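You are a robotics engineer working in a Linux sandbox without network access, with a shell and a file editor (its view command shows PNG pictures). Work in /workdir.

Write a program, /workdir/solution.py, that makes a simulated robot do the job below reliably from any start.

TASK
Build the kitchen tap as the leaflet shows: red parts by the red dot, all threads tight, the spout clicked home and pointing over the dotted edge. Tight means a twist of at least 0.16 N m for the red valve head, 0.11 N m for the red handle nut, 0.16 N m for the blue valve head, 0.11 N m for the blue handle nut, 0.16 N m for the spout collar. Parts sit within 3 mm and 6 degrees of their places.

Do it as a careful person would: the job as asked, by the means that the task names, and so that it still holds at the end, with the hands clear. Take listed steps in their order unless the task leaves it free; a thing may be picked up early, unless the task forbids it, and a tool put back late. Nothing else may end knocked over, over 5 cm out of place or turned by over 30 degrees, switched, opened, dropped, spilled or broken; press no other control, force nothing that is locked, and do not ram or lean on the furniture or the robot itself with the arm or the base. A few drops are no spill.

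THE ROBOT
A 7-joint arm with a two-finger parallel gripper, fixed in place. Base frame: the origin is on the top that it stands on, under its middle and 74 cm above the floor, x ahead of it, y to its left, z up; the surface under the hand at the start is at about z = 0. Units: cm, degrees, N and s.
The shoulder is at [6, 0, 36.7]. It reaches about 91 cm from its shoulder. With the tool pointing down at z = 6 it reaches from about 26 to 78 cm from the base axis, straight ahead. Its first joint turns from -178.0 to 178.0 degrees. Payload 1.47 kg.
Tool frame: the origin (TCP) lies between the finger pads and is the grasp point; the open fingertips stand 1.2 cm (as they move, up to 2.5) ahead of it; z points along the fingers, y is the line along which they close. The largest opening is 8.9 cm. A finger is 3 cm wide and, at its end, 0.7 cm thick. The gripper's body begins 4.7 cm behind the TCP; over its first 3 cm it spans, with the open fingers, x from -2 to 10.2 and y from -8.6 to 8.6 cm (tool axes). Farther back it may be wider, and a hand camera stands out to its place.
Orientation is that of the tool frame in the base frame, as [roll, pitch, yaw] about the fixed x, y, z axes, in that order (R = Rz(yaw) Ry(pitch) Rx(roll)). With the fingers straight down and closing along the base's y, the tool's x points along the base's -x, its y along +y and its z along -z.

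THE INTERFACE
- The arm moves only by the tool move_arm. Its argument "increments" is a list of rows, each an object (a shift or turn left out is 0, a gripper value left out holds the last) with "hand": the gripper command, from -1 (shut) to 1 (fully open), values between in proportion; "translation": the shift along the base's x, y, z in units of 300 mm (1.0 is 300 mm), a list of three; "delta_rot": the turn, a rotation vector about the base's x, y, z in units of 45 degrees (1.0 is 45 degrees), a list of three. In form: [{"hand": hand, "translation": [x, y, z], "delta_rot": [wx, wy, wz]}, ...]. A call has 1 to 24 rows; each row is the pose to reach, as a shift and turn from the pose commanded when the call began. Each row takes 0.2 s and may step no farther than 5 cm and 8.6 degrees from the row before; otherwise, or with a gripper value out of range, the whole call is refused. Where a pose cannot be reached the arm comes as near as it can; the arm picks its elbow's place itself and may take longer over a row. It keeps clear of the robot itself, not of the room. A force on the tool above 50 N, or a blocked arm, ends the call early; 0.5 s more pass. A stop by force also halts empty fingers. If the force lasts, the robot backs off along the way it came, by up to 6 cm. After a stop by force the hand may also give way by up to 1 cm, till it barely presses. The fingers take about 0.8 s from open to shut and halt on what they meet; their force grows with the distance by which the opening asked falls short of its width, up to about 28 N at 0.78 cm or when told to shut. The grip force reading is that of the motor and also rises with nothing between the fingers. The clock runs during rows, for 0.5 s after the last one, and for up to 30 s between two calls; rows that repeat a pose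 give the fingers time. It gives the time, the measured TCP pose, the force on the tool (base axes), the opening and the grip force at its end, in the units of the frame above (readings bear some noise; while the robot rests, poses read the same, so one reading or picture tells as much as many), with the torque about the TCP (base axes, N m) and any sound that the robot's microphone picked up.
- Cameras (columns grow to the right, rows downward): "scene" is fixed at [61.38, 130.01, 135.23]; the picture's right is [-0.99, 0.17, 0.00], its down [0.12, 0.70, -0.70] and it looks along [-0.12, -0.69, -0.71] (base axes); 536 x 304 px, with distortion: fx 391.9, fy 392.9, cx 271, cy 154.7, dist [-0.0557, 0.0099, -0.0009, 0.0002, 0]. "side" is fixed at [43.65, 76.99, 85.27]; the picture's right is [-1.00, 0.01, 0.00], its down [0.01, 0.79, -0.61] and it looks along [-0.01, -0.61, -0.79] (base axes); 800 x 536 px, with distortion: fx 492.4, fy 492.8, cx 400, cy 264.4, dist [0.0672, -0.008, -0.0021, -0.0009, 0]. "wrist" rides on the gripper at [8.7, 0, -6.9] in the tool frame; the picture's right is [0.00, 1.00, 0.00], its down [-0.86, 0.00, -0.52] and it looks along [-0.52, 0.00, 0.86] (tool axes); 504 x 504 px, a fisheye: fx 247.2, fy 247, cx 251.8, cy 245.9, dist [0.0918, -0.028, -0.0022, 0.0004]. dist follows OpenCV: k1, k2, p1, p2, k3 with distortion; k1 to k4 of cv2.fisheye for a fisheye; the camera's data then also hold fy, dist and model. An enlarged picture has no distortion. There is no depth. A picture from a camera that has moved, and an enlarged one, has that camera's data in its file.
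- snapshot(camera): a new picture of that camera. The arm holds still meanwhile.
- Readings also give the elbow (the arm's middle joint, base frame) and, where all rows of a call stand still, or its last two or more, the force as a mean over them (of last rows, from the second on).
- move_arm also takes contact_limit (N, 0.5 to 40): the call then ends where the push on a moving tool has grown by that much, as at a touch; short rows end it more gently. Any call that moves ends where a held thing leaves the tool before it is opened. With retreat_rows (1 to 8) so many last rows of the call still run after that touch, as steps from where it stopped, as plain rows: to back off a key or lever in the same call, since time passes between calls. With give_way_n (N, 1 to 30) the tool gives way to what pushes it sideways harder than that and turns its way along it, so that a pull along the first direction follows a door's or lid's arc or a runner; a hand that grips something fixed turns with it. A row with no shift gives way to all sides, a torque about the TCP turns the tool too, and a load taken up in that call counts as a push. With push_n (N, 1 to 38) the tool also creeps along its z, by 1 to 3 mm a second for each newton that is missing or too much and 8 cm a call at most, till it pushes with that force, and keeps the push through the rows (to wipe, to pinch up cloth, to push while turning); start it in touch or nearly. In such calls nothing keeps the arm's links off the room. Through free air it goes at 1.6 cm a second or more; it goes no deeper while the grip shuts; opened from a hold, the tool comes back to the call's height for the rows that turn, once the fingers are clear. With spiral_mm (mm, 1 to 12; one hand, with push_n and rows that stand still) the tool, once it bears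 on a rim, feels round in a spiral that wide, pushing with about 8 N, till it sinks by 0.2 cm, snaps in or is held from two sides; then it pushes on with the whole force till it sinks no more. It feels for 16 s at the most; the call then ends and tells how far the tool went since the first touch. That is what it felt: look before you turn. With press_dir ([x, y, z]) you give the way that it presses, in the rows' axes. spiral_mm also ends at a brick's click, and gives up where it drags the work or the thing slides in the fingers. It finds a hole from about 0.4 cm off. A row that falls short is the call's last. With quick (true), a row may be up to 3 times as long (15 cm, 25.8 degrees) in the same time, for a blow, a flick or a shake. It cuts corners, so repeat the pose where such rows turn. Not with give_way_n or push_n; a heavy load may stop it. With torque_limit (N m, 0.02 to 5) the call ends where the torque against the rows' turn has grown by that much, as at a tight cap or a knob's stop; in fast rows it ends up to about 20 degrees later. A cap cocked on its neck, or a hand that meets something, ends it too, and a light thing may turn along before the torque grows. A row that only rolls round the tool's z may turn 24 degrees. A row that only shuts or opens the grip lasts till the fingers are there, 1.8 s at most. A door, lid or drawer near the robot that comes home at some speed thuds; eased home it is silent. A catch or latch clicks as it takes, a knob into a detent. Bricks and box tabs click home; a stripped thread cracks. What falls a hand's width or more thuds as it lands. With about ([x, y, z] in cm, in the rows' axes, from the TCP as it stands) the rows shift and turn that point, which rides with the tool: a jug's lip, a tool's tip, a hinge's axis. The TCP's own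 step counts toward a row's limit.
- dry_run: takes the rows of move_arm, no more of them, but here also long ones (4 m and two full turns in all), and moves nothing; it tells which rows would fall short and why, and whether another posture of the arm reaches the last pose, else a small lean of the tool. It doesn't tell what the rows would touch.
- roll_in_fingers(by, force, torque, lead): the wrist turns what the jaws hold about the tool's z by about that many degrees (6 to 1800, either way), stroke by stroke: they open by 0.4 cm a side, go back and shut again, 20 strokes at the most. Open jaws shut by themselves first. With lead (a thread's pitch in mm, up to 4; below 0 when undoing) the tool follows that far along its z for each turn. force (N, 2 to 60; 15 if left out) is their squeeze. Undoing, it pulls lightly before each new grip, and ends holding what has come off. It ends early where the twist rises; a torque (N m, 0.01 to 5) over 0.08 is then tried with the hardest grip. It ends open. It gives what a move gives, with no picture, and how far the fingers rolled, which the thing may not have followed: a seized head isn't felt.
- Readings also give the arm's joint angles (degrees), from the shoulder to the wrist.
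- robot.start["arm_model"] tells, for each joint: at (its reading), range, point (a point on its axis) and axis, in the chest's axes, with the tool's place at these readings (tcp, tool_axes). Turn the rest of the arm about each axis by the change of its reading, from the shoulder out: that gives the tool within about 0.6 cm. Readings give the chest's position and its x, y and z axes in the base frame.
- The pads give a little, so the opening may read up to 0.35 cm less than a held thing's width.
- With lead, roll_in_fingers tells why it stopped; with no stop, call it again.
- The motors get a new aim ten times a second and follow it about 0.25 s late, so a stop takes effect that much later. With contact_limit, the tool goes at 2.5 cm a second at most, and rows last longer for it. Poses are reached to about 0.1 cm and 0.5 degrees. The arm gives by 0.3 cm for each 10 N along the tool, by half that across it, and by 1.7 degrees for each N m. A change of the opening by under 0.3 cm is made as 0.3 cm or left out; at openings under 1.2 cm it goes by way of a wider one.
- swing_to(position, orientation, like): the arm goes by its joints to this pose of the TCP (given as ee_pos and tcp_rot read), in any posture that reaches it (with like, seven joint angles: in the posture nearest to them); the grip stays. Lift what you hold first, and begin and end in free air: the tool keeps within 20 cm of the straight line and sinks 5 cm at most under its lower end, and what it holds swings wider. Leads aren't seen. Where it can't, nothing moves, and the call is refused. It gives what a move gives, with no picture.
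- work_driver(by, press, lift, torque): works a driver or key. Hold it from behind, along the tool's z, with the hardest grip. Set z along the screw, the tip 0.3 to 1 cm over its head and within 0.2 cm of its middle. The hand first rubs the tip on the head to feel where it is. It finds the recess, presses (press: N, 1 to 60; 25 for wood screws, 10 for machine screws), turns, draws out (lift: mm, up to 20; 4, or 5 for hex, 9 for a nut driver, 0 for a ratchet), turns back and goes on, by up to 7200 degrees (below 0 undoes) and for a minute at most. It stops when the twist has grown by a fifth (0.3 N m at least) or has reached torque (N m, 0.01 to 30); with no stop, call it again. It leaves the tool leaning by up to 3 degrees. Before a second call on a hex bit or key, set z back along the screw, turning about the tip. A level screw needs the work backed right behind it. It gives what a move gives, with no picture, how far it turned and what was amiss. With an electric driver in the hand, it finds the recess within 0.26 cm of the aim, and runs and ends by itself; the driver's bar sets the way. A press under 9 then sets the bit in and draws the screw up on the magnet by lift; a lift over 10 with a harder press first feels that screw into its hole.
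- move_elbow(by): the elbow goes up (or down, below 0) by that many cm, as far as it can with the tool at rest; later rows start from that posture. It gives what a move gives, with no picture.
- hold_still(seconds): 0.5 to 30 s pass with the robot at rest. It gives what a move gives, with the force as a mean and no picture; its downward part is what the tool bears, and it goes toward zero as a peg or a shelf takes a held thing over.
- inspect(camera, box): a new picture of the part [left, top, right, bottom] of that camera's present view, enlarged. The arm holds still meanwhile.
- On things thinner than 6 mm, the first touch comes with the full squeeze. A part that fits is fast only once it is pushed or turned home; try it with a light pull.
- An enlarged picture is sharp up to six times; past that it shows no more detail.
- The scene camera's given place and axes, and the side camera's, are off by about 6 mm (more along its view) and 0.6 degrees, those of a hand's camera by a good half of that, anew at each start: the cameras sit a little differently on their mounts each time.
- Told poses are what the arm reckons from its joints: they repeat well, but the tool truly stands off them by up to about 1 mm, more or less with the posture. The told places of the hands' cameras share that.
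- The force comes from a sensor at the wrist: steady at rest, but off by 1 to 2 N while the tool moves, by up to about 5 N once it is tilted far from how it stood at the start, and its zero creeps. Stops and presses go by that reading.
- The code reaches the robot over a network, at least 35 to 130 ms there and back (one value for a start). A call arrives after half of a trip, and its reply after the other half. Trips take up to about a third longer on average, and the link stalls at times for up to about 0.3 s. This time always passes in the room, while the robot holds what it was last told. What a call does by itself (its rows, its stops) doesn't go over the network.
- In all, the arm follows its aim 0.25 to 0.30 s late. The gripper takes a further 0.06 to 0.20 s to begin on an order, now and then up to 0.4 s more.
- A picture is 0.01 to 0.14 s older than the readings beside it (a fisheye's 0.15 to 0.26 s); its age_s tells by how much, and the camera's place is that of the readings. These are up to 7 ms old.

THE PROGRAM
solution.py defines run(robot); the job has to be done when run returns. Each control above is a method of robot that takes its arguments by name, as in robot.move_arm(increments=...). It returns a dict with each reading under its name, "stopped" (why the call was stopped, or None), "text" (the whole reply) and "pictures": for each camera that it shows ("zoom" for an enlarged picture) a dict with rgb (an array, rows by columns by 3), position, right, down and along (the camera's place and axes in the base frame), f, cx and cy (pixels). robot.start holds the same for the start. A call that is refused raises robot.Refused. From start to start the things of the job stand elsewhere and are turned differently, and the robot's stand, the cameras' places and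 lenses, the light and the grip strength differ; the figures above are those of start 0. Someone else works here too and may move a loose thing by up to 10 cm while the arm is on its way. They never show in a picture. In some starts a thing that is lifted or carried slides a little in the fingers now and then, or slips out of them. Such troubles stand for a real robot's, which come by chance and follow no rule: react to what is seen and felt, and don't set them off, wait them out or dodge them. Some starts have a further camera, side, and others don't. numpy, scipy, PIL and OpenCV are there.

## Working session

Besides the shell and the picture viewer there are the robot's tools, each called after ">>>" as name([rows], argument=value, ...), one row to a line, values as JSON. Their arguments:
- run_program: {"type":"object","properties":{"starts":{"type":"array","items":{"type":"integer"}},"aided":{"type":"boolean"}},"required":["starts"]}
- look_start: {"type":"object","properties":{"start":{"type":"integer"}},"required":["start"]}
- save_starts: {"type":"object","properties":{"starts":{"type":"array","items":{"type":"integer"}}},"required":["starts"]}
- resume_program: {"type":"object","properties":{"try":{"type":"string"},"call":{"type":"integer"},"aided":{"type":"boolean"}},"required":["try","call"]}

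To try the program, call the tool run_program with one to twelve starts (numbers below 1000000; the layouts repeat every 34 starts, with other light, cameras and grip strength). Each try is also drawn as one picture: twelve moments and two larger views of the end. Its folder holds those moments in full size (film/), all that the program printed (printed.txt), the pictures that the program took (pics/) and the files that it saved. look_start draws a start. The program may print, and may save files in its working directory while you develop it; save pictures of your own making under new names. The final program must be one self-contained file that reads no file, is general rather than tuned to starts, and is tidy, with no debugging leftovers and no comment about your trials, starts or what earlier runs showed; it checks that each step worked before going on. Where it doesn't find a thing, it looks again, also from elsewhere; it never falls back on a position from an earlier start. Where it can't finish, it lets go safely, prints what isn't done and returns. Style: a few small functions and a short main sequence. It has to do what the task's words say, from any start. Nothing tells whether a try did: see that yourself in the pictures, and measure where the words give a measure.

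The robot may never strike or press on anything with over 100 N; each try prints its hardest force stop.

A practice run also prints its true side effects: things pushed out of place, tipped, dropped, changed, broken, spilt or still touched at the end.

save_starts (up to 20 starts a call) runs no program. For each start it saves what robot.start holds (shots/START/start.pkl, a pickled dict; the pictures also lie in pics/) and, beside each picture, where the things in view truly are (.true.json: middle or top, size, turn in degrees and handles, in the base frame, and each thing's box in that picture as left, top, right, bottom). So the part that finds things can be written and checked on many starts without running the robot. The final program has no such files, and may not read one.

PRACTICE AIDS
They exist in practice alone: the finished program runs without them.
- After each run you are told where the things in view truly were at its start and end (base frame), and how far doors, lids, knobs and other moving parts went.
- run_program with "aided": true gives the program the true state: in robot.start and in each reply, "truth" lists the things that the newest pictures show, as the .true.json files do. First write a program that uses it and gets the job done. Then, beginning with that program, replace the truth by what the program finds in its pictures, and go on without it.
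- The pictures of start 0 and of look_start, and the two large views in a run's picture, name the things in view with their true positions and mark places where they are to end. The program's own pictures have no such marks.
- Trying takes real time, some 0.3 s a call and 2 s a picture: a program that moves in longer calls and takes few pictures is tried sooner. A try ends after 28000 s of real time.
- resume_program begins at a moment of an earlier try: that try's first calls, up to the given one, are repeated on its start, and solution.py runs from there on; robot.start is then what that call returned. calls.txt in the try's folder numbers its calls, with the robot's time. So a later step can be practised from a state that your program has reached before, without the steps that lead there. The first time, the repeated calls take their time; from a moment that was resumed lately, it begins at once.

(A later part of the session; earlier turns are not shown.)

```bash
cd /workdir && cat src/p1* src/p2*
```

```text
"""Builds the kitchen tap of the leaflet.

Lengths are in cm and angles in degrees. A pose is a 4 x 4 matrix in the base frame; a part's own
frame lies in its middle, with z along its axis, upward as it sits on the tap.
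"""
import collections
import contextlib
import dataclasses
import functools
import itertools

import cv2
import numpy as np
from scipy.spatial.transform import Rotation
import sys; sys.path.insert(0, '/workdir'); from dbg import say, extra, keep, keep_views, state  #D

X, Y, Z = np.eye(3)
FLAT = X + Y
inverse = np.linalg.inv


class Trouble(Exception):
    """A step did not go as it should."""


class Lost(Trouble):
    """A step that there is no point in trying again."""


# ---------------------------------------------------------------- geometry

def norm(v):
    return np.sqrt(np.einsum("...i,...i", v, v))


def unit(v):
    return v / (norm(v)[..., None] + 1e-12)


def wrap(angle, period=360):
    return (angle + period / 2) % period - period / 2


def heading(v):
    return np.degrees(np.arctan2(v[..., 1], v[..., 0]))


def angle_between(a, b):
    return np.degrees(np.arccos(np.clip((unit(a) * unit(b)).sum(-1), -1, 1)))


def shift(v):
    pose = np.tile(np.eye(4), np.shape(v)[:-1] + (1, 1))
    pose[..., :3, 3] = v
    return pose


def turn(axis, angle=1.0):
    vector = np.asarray(angle, float)[..., None] * axis
    pose = np.tile(np.eye(4), vector.shape[:-1] + (1, 1))
    matrices = Rotation.from_rotvec(vector.reshape(-1, 3), degrees=True).as_matrix()
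    pose[..., :3, :3] = matrices.reshape(vector.shape[:-1] + (3, 3))
    return pose


def turn_between(start, end):
    """The rotation vector, in base axes, that leads from one pose to the other."""
    change = end[..., :3, :3] @ np.swapaxes(start[..., :3, :3], -1, -2)
    return Rotation.from_matrix(change).as_rotvec(degrees=True)


def place_of(pose):
    return pose[..., :3, 3]


def axis_of(pose):
    return pose[..., :3, 2]


def tilt_of(pose):
    return angle_between(axis_of(pose), Z)


def carry(pose, points):
    """Points given in the pose's frame, in the outer frame."""
    return points @ np.swapaxes(pose[..., :3, :3], -1, -2) + pose[..., None, :3, 3]


def local(pose, points):
    return (points - pose[:3, 3]) @ pose[:3, :3]


def turned(pose, vector):
    """The pose, turned in place by a rotation vector in base axes."""
    return shift(place_of(pose)) @ turn(vector) @ shift(-place_of(pose)) @ pose


def aligned(pose, axis):
    """The pose, turned the shortest way till its z lies along the axis."""
    hinge = unit(np.cross(axis_of(pose), axis) + 1e-9 * X)
    return turned(pose, hinge * angle_between(axis_of(pose), axis))


def grid(*ranges):
    return np.stack(np.meshgrid(*ranges, indexing="ij"), -1).reshape(-1, len(ranges))


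def disc(radius, step):
    line = np.arange(-round(radius / step), round(radius / step) + 1) * step
    points = grid(line, line, [0.0])
    return points[norm(points) <= radius + step / 2]


def box(pose, half, corner=0.0):
    """An obstacle; with corners rounded by its half width it is a cylinder."""
    return pose, np.array(half, float), corner


def cylinder(pose, radius, low, high):
    return box(pose @ shift(Z * (low + high) / 2), (radius, radius, (high - low) / 2), radius)


def distances(obstacles, points, within=3.0):
    """How far the points lie from the nearest obstacle; beyond the given range it may be infinite."""
    least = np.full(points.shape[:-1], np.inf)
    for pose, half, corner in obstacles:
        near = norm(points - place_of(pose)) < norm(half) + within
        beyond = abs(local(pose, points[near])) - half
        aside = np.maximum(norm(np.maximum(beyond[:, :2] + corner, 0)) - corner, 0)
        least[near] = np.minimum(least[near], np.hypot(aside, np.maximum(beyond[:, 2], 0)))
    return least


def gaps(obstacles, poses, balls):
    """How far each ball (x, y, z, radius), riding on each pose, stays off the table and the obstacles."""
    points = carry(poses, balls[:, :3])
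    return np.minimum(points[..., 2], distances(obstacles, points, balls[:, 3] + 3)) - balls[:, 3]


# ---------------------------------------------------------------- what the things look like

BRASS, RED, BLUE, PLAIN = range(4)
CELL = 0.02
RAY_STEPS = np.geomspace(0.08, 6, 24)[:, None]


class Shape:
    """Sharp edges, round walls whose outline depends on the view, and coloured spots."""

    def __init__(self, spacing=0.1, round_about_z=False):
        self.spacing, self.round_about_z = spacing, round_about_z
        self.edges, self.walls, self.spots = np.zeros((0, 7)), np.zeros((0, 10)), np.zeros((0, 7))
        self.solid, self.centres = None, np.zeros((1, 3))

    def add_line(self, corners, weight=1.0):
        for a, b in zip(np.array(corners[:-1], float), np.array(corners[1:], float)):
            count = int(norm(b - a) / self.spacing) + 1
            points = a + np.outer((np.arange(count) + 0.5) / count, b - a)
            rest = np.tile([*unit(b - a), weight * norm(b - a) / count], (count, 1))
            self.edges = np.vstack([self.edges, np.hstack([points, rest])])

    def add_rim(self, pose, radius, weight=1.0):
        count = max(12, int(2 * np.pi * radius / self.spacing))
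        ring = turn(Z, np.arange(count) * 360 / count)
        weights = np.full((count, 1), weight * 2 * np.pi * radius / count)
        rows = [carry(pose, ring[:, :3, 0] * radius), ring[:, :3, 1] @ pose[:3, :3].T, weights]
        self.edges = np.vstack([self.edges, np.hstack(rows)])

    def add_wall(self, pose, profile, weight=1.0):
        """Profile rows are radius, height and, if the stretch from there on is fainter, its weight."""
        for a, b in zip(profile[:-1], profile[1:]):
            step = np.subtract(b[:2], a[:2])
            count = int(norm(step) / self.spacing) + 1
            share = weight * (a[2] if len(a) > 2 else 1) * norm(step) / count
            for k in range(count if step[1] > 0 else 0):
                radius, height = a[:2] + step * (k + 0.5) / count
                centre = place_of(pose) + axis_of(pose) * height
                row = [*centre, *axis_of(pose), radius, *unit(step)[::-1] * [1, -1], share]
                self.walls = np.vstack([self.walls, row])

    def add_spots(self, pose, radius, slope, colour):
        """A ring of spots whose surface faces outward (slope 0), up (90) or down (-90)."""
        ring = turn(Z, np.arange(0, 360, 30))[:, :3, 0]
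        normals = ring * np.cos(np.radians(slope)) + Z * np.sin(np.radians(slope))
        rows = [carry(pose, ring * radius), normals @ pose[:3, :3].T, np.full((12, 1), colour)]
        self.spots = np.vstack([self.spots, np.hstack(rows)])

    def set_solid(self, profile):
        """The turned body, one about each of the centres, that hides what lies behind it."""
        solid = np.zeros((1000, 200), np.uint8)
        cv2.fillPoly(solid, [np.int32([[p[0] / CELL, p[1] / CELL + 500] for p in profile])], 1)
        self.solid = cv2.erode(solid, np.ones((5, 5))) > 0

    def hidden(self, points, rays):
        if self.solid is None:
            return np.zeros(len(points), bool)
        nearest = self.centres[norm(points[:, None] - self.centres).argmin(1)]
        along = (points - nearest)[:, None] + rays[:, None] * RAY_STEPS
        rows = np.clip(along[..., 2] / CELL + 500, 0, 999).astype(int)
        columns = np.clip(norm(along[..., :2]) / CELL, 0, 199).astype(int)
        return self.solid[rows, columns].any(1)

    def outline(self, eye):
        """The edges seen from the eye: their points, the directions across them, their weights."""
        centre, axis, (radius, outward, upward, share) = *np.split(self.walls[:, :6], 2, 1), self.walls[:, 6:].T
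        height = ((eye - centre) * axis).sum(1)
        facing = eye - centre - axis * height[:, None]
        cosine = (radius - upward * height / outward) / (norm(facing) + 1e-9)
        rows = [self.edges]
        for side in (-1, 1):
            sine = side * np.sqrt(np.clip(1 - cosine ** 2, 0, 1))
            out = unit(facing) * cosine[:, None] + np.cross(axis, unit(facing)) * sine[:, None]
            points, normals = centre + out * radius[:, None], out * outward[:, None] + axis * upward[:, None]
            tangents = np.cross(normals, unit(eye - points))
            rising = abs((tangents * (axis * outward[:, None] - out * upward[:, None])).sum(1))
            weights = share * np.where(self.round_about_z, rising, np.maximum(rising, 0.7))
            rows.append(np.column_stack([points, tangents, weights])[abs(cosine) < 1])
        points, tangents, weights = np.split(np.vstack(rows), [3, 6], 1)
        rays = unit(eye - points)
        across = np.cross(tangents, rays)
        seen = ~self.hidden(points, rays)
        return points[seen], unit(across)[seen], (weights[:, 0] * norm(across))[seen]

    def visible_spots(self, eye):
        rays = unit(eye - self.spots[:, :3])
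        seen = ((rays * self.spots[:, 3:6]).sum(1) > 0.3) & ~self.hidden(self.spots[:, :3], rays)
        return self.spots[seen, :3], self.spots[seen, 6].astype(int)


def turned_shape(profile, rims, spots, wall=1.0):
    """A part made on a lathe. Heights count from its foot; rims are (radius, height, weight)."""
    shape = Shape(round_about_z=True)
    shape.foot = -max(p[1] for p in profile) / 2
    shape.profile = [(p[0], p[1] + shape.foot, *p[2:]) for p in profile]
    shape.add_wall(np.eye(4), shape.profile, wall)
    shape.set_solid(shape.profile)
    for radius, height, weight in rims:
        shape.add_rim(shift(Z * (height + shape.foot)), radius, weight)
    for radius, height, slope, colour in spots:
        shape.add_spots(shift(Z * (height + shape.foot)), radius, slope, colour)
    return shape


def head_shape(colour):
    return turned_shape(
        [(0, 1), (1.24, 1), (1.24, 0), (1.6, 0), (1.6, 1), (1.45, 1, 0), (1.45, 2.7), (1.1, 2.7), (1.1, 3.4),
         (0.94, 3.6), (0.6, 3.6), (0.6, 4.1), (0.45, 4.1), (0.45, 5.7), (0.29, 5.7), (0.29, 6.52), (0.2, 6.6), (0, 6.6)],
        [(1.25, 0, 1), (1.59, 0.02, 1), (1.59, 0.99, 0.5), (1.1, 2.7, 0.7), (1.1, 3.4, 0.5), (0.94, 3.6, 0.5),
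         (0.6, 3.6, 0.7), (0.59, 4.06, 0.5), (0.44, 5.66, 0.7), (0.21, 6.6, 1)],
        [(1.6, 0.5, 0, BRASS), (1.45, 1.8, 0, BRASS), (1.3, 2.7, 90, BRASS), (0.45, 4.9, 0, BRASS),
         (1.42, 0, -90, BRASS), (1.1, 3.0, 0, colour), (1.1, 3.2, 0, colour), (0.8, 3.6, 90, colour)])


def nut_shape(colour):
    return turned_shape(
        [(0, 1), (0.3, 1), (0.3, 0), (1.12, 0, 0.5), (1.12, 1), (1.04, 1.05), (1.04, 1.3), (0.8, 1.46),
         (0.4, 1.57), (0, 1.6)],
        [(0.32, 0, 1), (1.12, 0, 0.7), (1.06, 1.05, 0.7), (1.04, 1.3, 1)],
        [(0.8, 1.46, 60, colour), (0.5, 1.55, 75, colour), (1.04, 1.2, 0, colour), (0.7, 0, -90, PLAIN)])


def handle_shape():
    shape = turned_shape([(0.5, 0), (1.05, 0, 0.3), (1.05, 1.55), (1, 1.6), (0.5, 1.6)],
                         [(0.5, 1.6, 2), (1.04, 1.58, 1), (0.5, 0, 1), (1.02, 0.03, 0.3)], [(0.8, 1.6, 90, PLAIN)])
    shape.round_about_z = False
    ball = [(0.52 * np.sin(a), 2.3 - 0.52 * np.cos(a)) for a in np.linspace(0.7, 3.1, 14)]
    for spin in range(0, 360, 90):
        shape.add_wall(turn(Z, spin) @ shift(Z * 0.15) @ turn(Y, 90), [(0.33, 1.1)] + ball, 0.6)
    return shape


def spout_bend(angle):
    """The place on the spout's bow at this angle from the stem, with z along the tube."""
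    return shift(X * 5) @ turn(Y, angle) @ shift(X * -5)


def on_axis(name, heights):
    """Places at these heights on a part's axis, which for the spout goes on round its bow."""
    own = heights + SHAPES[name].foot
    bent = np.maximum(own, 0) * (name == "spout")
    return spout_bend(np.degrees(bent / 5)) @ shift(np.outer(own - bent, Z))


LOWER_SEAL = -12.9


def spout_shape(lowest, bow=True):
    """The spout's frame lies where its stem begins to bend, with x towards the outlet."""
    shape = Shape(0.25, not bow)
    shape.foot = -13.5
    shape.add_wall(np.eye(4), [(0.85, lowest), (0.85, 0)])
    for height in LOWER_SEAL + np.array([-0.13, 0.13, 0.47, 0.73]) if lowest < LOWER_SEAL else ():
        shape.add_rim(shift(Z * height), 0.85, 0.5)
    if not bow:
        return shape
    for angle in np.arange(3.75, 180, 7.5):
        shape.add_wall(spout_bend(angle), [(0.85, -0.33), (0.85, 0.33)])
    shape.add_wall(shift(X * 10), [(1.03, -2.4), (1.03, -0.6)])
    for height in (-2.4, -0.6):
        shape.add_rim(shift([10, 0, height]), 1.03, 0.4)
    return shape


SPOUT_MARKS = np.array([(0, 0, -3), (0, 0, -12), (5, 0, 5), (10, 0, -1)])
SOCKET_PITCH, DECK, SHOULDER, MOUTH = 9.0, 4.5, 7.1, 8.2
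BOARD = np.array([13, 12, 1.2])
LEAFLET_LEAN = turn(X, 29)
DOT = np.array([9.1, 5.08, DECK])


def rectangle(half_x, half_y, corner=0.0):
    """A rectangle without its rounded corners."""
    shape = Shape(0.3)
    for side in (-1, 1):
        shape.add_line([(corner - half_x, side * half_y, 0), (half_x - corner, side * half_y, 0)])
        shape.add_line([(side * half_x, corner - half_y, 0), (side * half_x, half_y - corner, 0)])
    return shape


def leaflet_shape():
    shape = Shape(0.5)
    shape.add_line(carry(LEAFLET_LEAN, np.array([(-21, 0, 30), (-21, 0, 0), (21, 0, 0), (21, 0, 30)])))
    return shape


def tap_shape(with_sockets):
    """The body, with x from the blue to the red socket and y towards the dots; z counts from the table."""
    shape = Shape() if with_sockets else rectangle(13.5, 6, 0.8)
    shape.edges[:, :3] += [0, 1.14, DECK - 0.12]
    shape.centres = np.outer([-1, 0, 1], X * SOCKET_PITCH)
    profile = [(0, DECK), (1.5, DECK), (1.5, 7), (1.4, SHOULDER), (1.18, SHOULDER), (1.18, 8.1), (1.1, MOUTH),
               (0.935, MOUTH), (0.935, 5), (0, 5)]
    shape.set_solid(profile)
    for centre in shape.centres if with_sockets else ():
        shape.add_wall(shift(centre), profile[1:3])
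        for radius, height, weight in [(0.935, MOUTH, 2), (1.5, 7, 0.5), (1.5, DECK, 0.7)]:
            shape.add_rim(shift(centre + Z * height), radius, weight)
    for side, colour in ((-1, BLUE), (1, RED)):
        shape.add_rim(shift(DOT * [side, 1, 1]), 0.75, 1 if with_sockets else 3)
    return shape


SHAPES = {
    "rosette": turned_shape(
        [(1.56, 0), (2.8, 0), (2.8, 0.83), (2.5, 1), (2, 1.1), (1.56, 1.11)],
        [(1.56, 1.11, 1.5), (2.8, 0.83, 1), (1.56, 0, 1), (2.8, 0, 0.3)], [(2.1, 1.1, 90, PLAIN)], 0.4),
    "plunger": turned_shape(
        [(0, 0), (0.86, 0), (0.86, 0.86), (0.3, 0.86), (0.3, 3.68), (0.2, 3.8), (0, 3.8)],
        [(0.86, 0.04, 0.6), (0.86, 0.48, 0.5), (0.86, 0.86, 1), (0.3, 3.68, 1), (0.2, 3.8, 0.5)],
        [(0.6, 0.86, 90, BRASS), (0.3, 2, 0, BRASS), (0.3, 3, 0, BRASS)]),
    "gasket": turned_shape(
        [(1.23, 0), (1.5, 0), (1.5, 0.3), (1.23, 0.3)],
        [(1.23, 0.27, 1), (1.23, 0.03, 1), (1.5, 0.03, 1), (1.5, 0.27, 1)], [(1.37, 0.3, 90, RED)]),
    "red head": head_shape(RED),
    "blue head": head_shape(BLUE),
    "collar": turned_shape(
        [(1.24, 0), (1.8, 0), (1.8, 1.14), (1.34, 1.88), (1, 1.88), (0.93, 1), (1.24, 1)],
        [(1, 1.88, 1.5), (1.34, 1.88, 1.5), (1.8, 1.14, 0.7), (1.8, 0, 0.5), (1.24, 0, 1), (0.95, 1, 0.5)],
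        [(1.17, 1.88, 90, PLAIN), (1.8, 0.6, 0, PLAIN), (1.5, 0, -90, PLAIN)], 0.4),
    "shroud": turned_shape(
        [(1.85, 0), (2.14, 0), (2.04, 3), (1.98, 3.9), (1.87, 4.45), (1.7, 4.9), (1.34, 5.5), (0.7, 5.5), (0.7, 5),
         (1.2, 5), (1.7, 3)],
        [(1.34, 5.5, 1.5), (0.7, 5.5, 1.5), (2.14, 0, 0.5), (1.9, 0, 1)],
        [(1, 5.5, 90, PLAIN), (2.1, 2, 0, PLAIN)], 0.5),
    "handle": handle_shape(),
    "red nut": nut_shape(RED),
    "blue nut": nut_shape(BLUE),
    "spout": spout_shape(-9.7),
    "stem": spout_shape(-9.7, bow=False),
    "bare spout": spout_shape(-13.5),
    "board": rectangle(*BOARD[:2], 1.5),
    "leaflet": leaflet_shape(),
    "deck": tap_shape(False),
    "sockets": tap_shape(True),
}



# ---------------------------------------------------------------- how the parts go together

@dataclasses.dataclass
class Kind:
    """Heights on the tap are those of the part's foot, counted from the table."""
    bulk: list  # cylinders round the part: radius, from and to which height
    tilts: tuple  # at which tilts it may come to rest
    width: float  # between the fingers
    grips: list  # height on the part, and depth between the fingers
    entry: float  # where it first meets the tap
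    caught: float  # from where on it may be let go
    seat: float  # where it ends
    probe: tuple  # the opening at which the fingertips land on it, and at which height on it
    twist: float = 0  # N m to which it is screwed down
    lead: float = 0  # mm by which its thread sinks in a turn
    pinch: float = 0  # the opening asked to hold it


HEAD = Kind([(1.6, 0, 2.7), (1.1, 2.7, 3.6), (0.55, 3.6, 6.6)], (0, 92, 106), 3.2, [(1.85, 0.7)],
            9.7, 8.4, 7.4, (0, 6.6), 0.22, 2)
NUT = Kind([(1.13, 0, 1.6)], (0, 38, 90, 180), 2.26, [(0.7, 0.45)], 14, 13.9, 13.1, (0, 1.6), 0.15, 1)
KINDS = {
    "rosette": Kind([(2.8, 0, 1.1)], (0, 12, 22, 180), 5.6, [(0.65, 0.55)], MOUTH, 6.7, 4.7, (4, 1.1)),
    "plunger": Kind([(0.86, 0, 0.86), (0.3, 0.86, 3.8)], (0, 95), 0.6, [(3.4, 0.7)], MOUTH, 7, 5.9, (0, 3.8)),
    "gasket": Kind([(1.5, 0, 0.3)], (0, 20), 3, [(0.1, 0.25)], MOUTH, 7.52, 7.15, (2.7, 0.3), pinch=2.6),
    "collar": Kind([(1.8, 0, 1.88)], (0, 25, 90, 180), 3.6, [(0.7, 0.5)], MOUTH, 8.4, 7.4, (0, 1.88), 0.22, 2),
    "blue head": HEAD,
    "red head": HEAD,
    "shroud": Kind([(2.14, 0, 5.5)], (0, 20, 92, 180), 4.2, [(2.8, 0.8)], 14, 7.6, 5.85, (1.5, 5.5)),
    "handle": Kind([(2.8, 0.4, 1.6)], (0, 180), 4.4, [(0.95, 0.7)], 14, 12.6, 11.5, (1.3, 1.6)),
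    "blue nut": NUT,
    "red nut": NUT,
    "spout": Kind([(0.85, 0, 13.5)], (0,), 1.7, [(height, 0.8) for height in (11.5, 10, 16, 19, 23)], 9.3, 8.5, 5.85, (0, 19.3)),
}
SPOUT_IN_BLOCK = dataclasses.replace(KINDS["spout"], entry=4.7, caught=3.5, seat=1.2)
BLUE_SIDE, MIDDLE, RED_SIDE = -1, 0, 1
SIDES = {BLUE_SIDE: "by the blue dot", MIDDLE: "in the middle", RED_SIDE: "by the red dot"}
LEAFLET = [
    ("rosette", BLUE_SIDE), ("rosette", MIDDLE), ("rosette", RED_SIDE),
    ("plunger", BLUE_SIDE), ("plunger", RED_SIDE),
    ("gasket", BLUE_SIDE), ("gasket", MIDDLE), ("gasket", RED_SIDE),
    ("collar", MIDDLE), ("blue head", BLUE_SIDE), ("red head", RED_SIDE),
    ("shroud", BLUE_SIDE), ("shroud", RED_SIDE),
    ("handle", BLUE_SIDE), ("handle", RED_SIDE),
    ("blue nut", BLUE_SIDE), ("red nut", RED_SIDE),
    ("spout", MIDDLE),
]


@dataclasses.dataclass(eq=False)
class Thing:
    name: str
    pose: np.ndarray
    score: float = 1.0
    failures: int = 0

    @property
    def kind(self):
        return KINDS[self.name]

    @property
    def stands(self):
        return tilt_of(self.pose) < (15 if self.name == "spout" else 6)

    def obstacles(self):
        if self.name == "handle":
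            return [box(self.pose @ turn(Z, 45), (2.15, 2.15, 0.8), 0.5)]
        foot = self.pose @ shift(Z * SHAPES[self.name].foot)
        bends = np.arange(15, 200, 30) if self.name == "spout" else ()
        return ([cylinder(foot, *piece) for piece in self.kind.bulk]
                + [cylinder(self.pose @ spout_bend(angle), 0.9, -1.4, 1.4) for angle in bends])

    def balls(self):
        """Balls along the axes of its obstacles."""
        return np.array([[*carry(pose, Z[None] * height)[0], half[0]] for pose, half, _ in self.obstacles()
                         for height in np.linspace(-1, 1, int(half[2]) + 2) * max(half[2] - half[0], 0)])

    def hull(self):
        """Small balls all over its obstacles."""
        ring = turn(Z, np.arange(0, 360, 45))[:, :3, 0]
        points = np.vstack([carry(pose, ring * half[0] + Z * height) for pose, half, _ in self.obstacles()
                            for height in np.linspace(-1, 1, int(half[2] / 1.5) + 2) * half[2]])
        return np.column_stack([points, np.full(len(points), 0.2)])


def obstacles_of(things):
    return [obstacle for thing in things for obstacle in thing.obstacles()]
```

```bash
cd /workdir && cat src/p5*
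```

```text
# ---------------------------------------------------------------- the arm and the room it needs

FOOT, SHOULDER_JOINT = X * 6, np.array([6, 0, 36.7])
DOWN = turn(X, 180)
WIDEST = 8.9
HANDY, HIGH = 38, 38  # a reach at which the arm turns freely, and a height above everything on the table


def fingertip(opening):
    """How far the fingertips stand ahead of the TCP."""
    return np.sqrt(5.5 ** 2 - ((opening - 1.9) / 2) ** 2) - 2.98


def hand_balls(opening):
    """Balls that fill the fingers, the hand and the wrist, with a margin that grows towards the wrist."""
    pad, tip = opening / 2, fingertip(opening)
    half = np.vstack([
        grid(np.linspace(-1.5, 1.5, 7), [pad + 0.05], [tip], [0.01]), grid([-1.5, 0, 1.5], [pad + 0.7], [tip], [0.01]),
        grid([-0.85, 0.85], [pad + 0.65], [tip - 0.8], [0.65]),
        grid([-0.8, 0.8], [pad + 0.95], [tip - 1.8, tip - 3], [1]),
        grid([-0.5, 0.5], [pad + 1.7], [tip - 4.4], [1.5]),
        grid([0], [pad + 2.4], [-3.9], [1.9]), grid([0], [pad / 2 + 4.4], [-6.5], [2.4]),
        grid([-0.3, 2], [1.2, 3.7], [-6.7], [2.1]), grid([0.8], [2.5], [-9, -12], [3.6]),
        grid([-4.9], [1.2], [-9.5, -11.7], [2.5]), grid([6], [0.5], [-7.8, -10.5], [2]),
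        grid([9.3], [0.5], [-7.8], [2.2]), grid([0], [0], [-16, -21], [6]), grid([0], [0], [-30], [10])])
    return np.vstack([half, (half * [1, -1, 1, 1])[half[:, 1] > 0]])


def polar(pose):
    """Reach, bearing and height from the arm's foot, the tool's lean (two figures) and its twist."""
    out = place_of(pose) - FOOT
    own = turn(Z, -heading(out)) @ pose @ DOWN
    lean = unit(np.cross(Z, axis_of(own))) * tilt_of(own)[..., None]
    twist = heading((turn(-lean) @ own)[..., :3, 0])
    return np.stack([norm(out[..., :2]), heading(out), out[..., 2], lean[..., 0], lean[..., 1], twist], -1)


def from_polar(rows):
    reach, bearing, height, _, _, twist = rows.T
    out = shift(np.outer(reach, X) + np.outer(height, Z))
    return shift(FOOT) @ turn(Z, bearing) @ out @ turn(rows[:, 3:] * [1, 1, 0]) @ turn(Z, twist) @ DOWN


def high_pose(reach, bearing, twist):
    return from_polar(np.array([[reach, bearing, HIGH, 0, 0, twist]]))[0]


def effort(poses):
    """How awkward each pose is for the arm; infinite where it is surely out of reach."""
    axis = axis_of(poses)
    back = place_of(poses) - 24.7 * axis - SHOULDER_JOINT
    wrist = back - 7.6 * unit(np.cross(axis, np.cross(back * FLAT, Z) * -1))
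    near, span = norm(back[..., :2]), norm(wrist)
    _, _, _, aside, inward, twist = np.moveaxis(polar(poses), -1, 0)
    cost = (np.maximum(23 - near, 0) / 2.5) ** 2 + (np.maximum(span - 61, 0) / 2) ** 2
    cost += (twist / 130) ** 4 + (twist / 200) ** 2 + (aside / 45) ** 2 + (inward / 55) ** 2
    in_reach = (near > 17) & (span > 13.8) & (span < 65.5) & (abs(twist) < 165) & (np.hypot(aside, inward) < 66)
    return np.where(in_reach, cost, np.inf)


def line(start, end, step=4.5):
    """Poses along the straight way, without the start."""
    way, spin = place_of(end) - place_of(start), turn_between(start, end)
    count = int(max(norm(way) / step, norm(spin) / min(8, 4 * step))) + 1
    return np.array([shift(way * k / count) @ turned(start, spin * k / count) for k in range(1, count + 1)])


def arch(start, end, height, reach=None):
    """Poses along the way up to this height, round the arm's foot (at this reach, if one is given) and down."""
    corners = np.repeat([polar(start), polar(end)], 3, 0)
    corners[1:5, 2] = np.maximum(corners[1:5, 2], height)
    corners[2:4, 0] = reach or corners[2:4, 0]
    rows = []
    for a, b in zip(corners[:-1], corners[1:]):
        out, bearing, rise, *lean, twist = b - a
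        length = norm(np.array([out, rise, np.radians(bearing) * max(a[0], b[0])]))
        angle = np.hypot(norm(np.array(lean)), abs(bearing + twist)) + 0.3 * min(abs(bearing), abs(twist))
        count = int(max(length / 4, angle / 6.5) + 0.99)
        rows += [a + (b - a) * k / count for k in range(1, count + 1)] + [b] * (count > 0)
    return from_polar(np.array(rows + [corners[-1]]))


def thinned(poses, count):
    """So many of the poses, without those that lie most nearly on the way between their neighbours."""
    marks = carry(poses, np.array([Z * 0, Z * -15, X * 10])).reshape(len(poses), -1)
    kept = np.arange(len(poses))
    while len(kept) > count:
        steps = norm(np.diff(marks[kept], axis=0))
        kept = np.delete(kept, 1 + (steps[:-1] + steps[1:] - norm(marks[kept[2:]] - marks[kept[:-2]])).argmin())
    return poses[kept]


def backed(pose, distance):
    return pose @ shift(-Z * distance)


def free_way(start, end, obstacles, balls, reach=None):
    """The lowest way that keeps clear of the obstacles, and over things that may have been moved; else None."""
    ends = gaps(obstacles, np.array([start, end]), balls).min(0)
    margin, best = np.minimum(ends - 0.1, 1.5), (1.4, None)
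    heights = range(HIGH if end[2, 3] > HIGH - 0.1 else 10, 50, 3)
    for height, before, after in sorted(itertools.product(heights, (0, 6, 12), (0, 6, 12)), key=sum):
        first, last = backed(start, before), backed(end, after)
        middle = arch(first, last, height, reach)
        way = np.concatenate([line(start, first)[:before], middle, line(last, end)[:after]])
        corners = np.concatenate([[start], way])
        between = shift(np.diff(place_of(corners), axis=0) / 2) @ corners[:-1]
        low = (carry(middle, balls[:, :3])[..., 2] - balls[:, 3]).min(1) < 8
        aside = [norm((place_of(middle) - place_of(pose))[:, :2]) > 3 for pose in (first, last)]
        lack = (margin - gaps(obstacles, np.concatenate([way, between]), balls)).max() + (low & aside[0] & aside[1]).any()
        lack += 0.7 * np.isinf(effort(middle)).any()
        if lack <= 0:
            return way
        best = min(best, (lack, way), key=lambda option: option[0])
    return best[1]


def free_ways(start, end, obstacles, balls):
    """The direct way, then one that turns at a handy reach."""
    for reach in (None, HANDY):
        way = free_way(start, end, obstacles, balls, reach)
        if way is not None:
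            yield way


class Arm:
    """The robot's controls in terms of poses. What it holds is kept as a thing in the tool's frame."""

    def __init__(self, robot):
        self.robot, self.asked, self.mount, self.held = robot, WIDEST, np.eye(4), None
        self.note(robot.start)
        self.aim = self.pose
        self.lens = robot.start["pictures"]["wrist"]
        self.camera = inverse(self.pose) @ View(self.lens, 1, self.mount).pose

    def note(self, reply):
        self.reply, self.opening, self.force = reply, reply["opening"], np.array(reply["force"])
        self.pose = shift(reply["ee_pos"])
        self.pose[:3, :3] = Rotation.from_euler("xyz", reply["tcp_rot"], degrees=True).as_matrix()

    def rows(self, poses):
        return [{"hand": float(np.clip(2 * self.asked / WIDEST - 1, -1, 1)),
                 "translation": ((place_of(pose) - place_of(self.aim)) / 30).tolist(),
                 "delta_rot": (turn_between(self.aim, pose) / 45).tolist()} for pose in poses]

    def follow(self, poses, **limits):
        """Moves through the poses; tells whether the arm got through them."""
        for first in range(0, len(poses), 24):
            part = poses[first:first + 24]
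            self.note(self.robot.move_arm(increments=self.rows(part), **limits))
            short = self.reply["stopped"] or "out of reach" in self.reply["text"]
            self.aim = self.pose if short else part[-1]
            if short:
                say('    short', self.reply['stopped'], extra(self.reply)) if not limits else 0  #D
                return False
        return True

    def can_follow(self, way):
        """Whether a dry run gets along these poses."""
        try:
            reply = self.robot.dry_run(increments=self.rows(thinned(np.concatenate([[self.aim], way]), 25)[1:]))
        except self.robot.Refused:
            say('    dry refused')  #D
            return False
        say('    dry', self.reply['joint angles'], polar(way[-1]).round(), str(reply["would fall short"])[:150]) if "would fall short" in reply else 0  #D
        return "would fall short" not in reply

    def balls(self):
        return np.vstack([hand_balls(self.opening), *([self.held.hull()] if self.held else [])])

    def way_to(self, pose, obstacles):
        """A free way that a dry run bears out, or None."""
        return next(filter(self.can_follow, free_ways(self.aim, pose, obstacles, self.balls())), None)

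    def go(self, pose, step=4.5, **limits):
        """Moves straight; a stop for a part that comes away from open fingers is no reason to stay."""
        arrived = self.follow(line(self.aim, pose, step), **limits)
        if not self.held and "left the tool" in (self.reply["stopped"] or ""):
            return self.follow(line(self.aim, pose, step), **limits)
        return arrived

    def feel_to(self, pose):
        """Moves slowly; tells whether it got there without a touch."""
        return self.go(pose, 0.35, contact_limit=4)

    def travel(self, pose, obstacles, way=None):
        """Goes to the pose by the given or a free way; if there is none from here, by way of the usual posture."""
        way = self.way_to(pose, obstacles) if way is None else way
        if way is None:
            self.rise(*polar(pose)[[0, 1, 5]], obstacles)
            way = self.way_to(pose, obstacles)
        if way is None or not self.follow(way):
            self.settle()
            raise Trouble("the arm did not get there")
        if abs(self.reply["joint angles"][2]) > 25:
            self.note(self.robot.move_elbow(by=30))
        self.settle()

    def rise(self, reach, bearing, twist, obstacles):
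        """Takes the hand to a place above everything on the table, and the arm to its usual posture."""
        bearing = np.clip(bearing, -140, 100)
        pose = high_pose(np.clip(reach, 32, 60), bearing, np.clip(twist, -90, 90))
        way = self.way_to(pose, obstacles)
        if way is None or not self.follow(way):
            self.back_out(obstacles)
            self.swing([pose, high_pose(HANDY + 7, polar(self.aim)[1], 0), high_pose(HANDY + 7, bearing, 0)])
            way = self.way_to(pose, obstacles)
            if way is None or not self.follow(way):
                raise Trouble("the arm did not get above the table")
        if self.is_wound():
            self.swing([pose])
        self.settle()

    def back_out(self, obstacles):
        """Gains height step by step, whichever way the arm can, before it goes by its joints."""
        balls = self.balls()
        for _ in range(8):
            if (carry(self.aim, balls[:, :3])[:, 2] - balls[:, 3]).min() > 25:
                return
            reach, bearing = polar(self.aim)[:2]
            out = turn(Z, bearing)[:3, 0] * np.clip((45 - reach) / 2, -5, 5)
            margin = np.minimum(gaps(obstacles, self.aim, balls) - 0.1, 0.5)
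            ways = [line(self.aim, shift(step) @ self.aim, 1.5)
                    for step in (out + Z * 5, Z * 5, -5 * axis_of(self.aim), out + Z, out * 2)]
            way = next((way for way in ways if (gaps(obstacles, way, balls) > margin).all() and self.can_follow(way)), None)
            if way is None or not self.follow(way):
                break
        if self.pose[2, 3] < 18:
            raise Trouble("the arm did not get above the table")

    def trim(self, pose):
        """Takes out what is left of the way to a pose that the arm was sent to."""
        for _ in range(2):
            if norm(place_of(pose - self.pose)) > 0.04 or norm(turn_between(self.pose, pose)) > 0.3:
                self.go(pose @ inverse(self.pose) @ self.aim)

    def is_wound(self):
        """Whether the elbow hangs aside, or the wrist has turned over."""
        _, _, elbow, _, wrist, bend, _ = self.reply["joint angles"]
        return abs(elbow) > 25 or abs(wrist) > 70 or bend < 10

    def swing(self, poses):
        """Goes by the joints to the first high pose that it can, with the elbow up and the wrist straight."""
        for pose in poses:
            _, bearing, _, _, _, twist = polar(pose)
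            angles = Rotation.from_matrix(pose[:3, :3]).as_euler("xyz", True)
            say('  swing from', self.reply['joint angles'])  #D
            with contextlib.suppress(self.robot.Refused):
                self.note(self.robot.swing_to(position=place_of(pose).tolist(), orientation=angles.tolist(),
                                              like=[bearing, -10, 0, 120, 0, 70, -twist]))
                self.aim = self.pose
                say('  swung to', self.reply['joint angles'], self.reply['stopped'])  #D
                return

    def is_holding(self):
        return self.opening > 0.2 and self.reply["grasp_force"] > 3

    def settle(self):
        self.note(self.robot.hold_still(seconds=0.5))

    def set_opening(self, opening):
        if opening != self.asked:
            self.asked = opening
            self.follow([self.aim])

    def unwind(self):
        """Rolls the wrist back towards the middle of its range."""
        angle = -self.reply["joint angles"][6]
        self.follow(self.aim @ turn(Z, np.linspace(0, angle, int(abs(angle) / 20) + 2)[1:]))

    def sees(self, poses, target, within):
        """Whether, from these poses, the target lies near the picture's middle and not below the fingers."""
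        camera = poses @ self.camera
        seen = np.einsum("...i,...ij", target - place_of(camera), camera[..., :3, :3])
        off = angle_between(seen, Z)
        return (off < within) & (off * unit(seen[..., :2])[..., 1] < within / 3.5)

    def look(self, target, radius):
        """An enlarged picture of a ball round the target."""
        seen = local(self.pose @ self.camera, target)
        off = np.radians(angle_between(seen, Z))
        middle = unit(seen[:2]) * off * (1 + self.lens["dist"][0] * off ** 2 + self.lens["dist"][1] * off ** 4)
        middle = middle * self.lens["f"] + [self.lens["cx"], self.lens["cy"]]
        half = max(42, self.lens["f"] * np.arctan(radius / norm(seen)))
        size = np.array(self.lens["rgb"].shape[1::-1])
        middle = np.clip(middle, half, size - half)
        reply = self.robot.inspect(camera="wrist", box=[int(v) for v in (*(middle - half), *(middle + half))])
        balls = hand_balls(self.opening)
        hand = np.column_stack([carry(self.pose, balls[:, :3]), balls[:, 3]])[balls[:, 2] > -7]
        return View(reply["pictures"]["zoom"], norm(seen), self.mount, hand)
```

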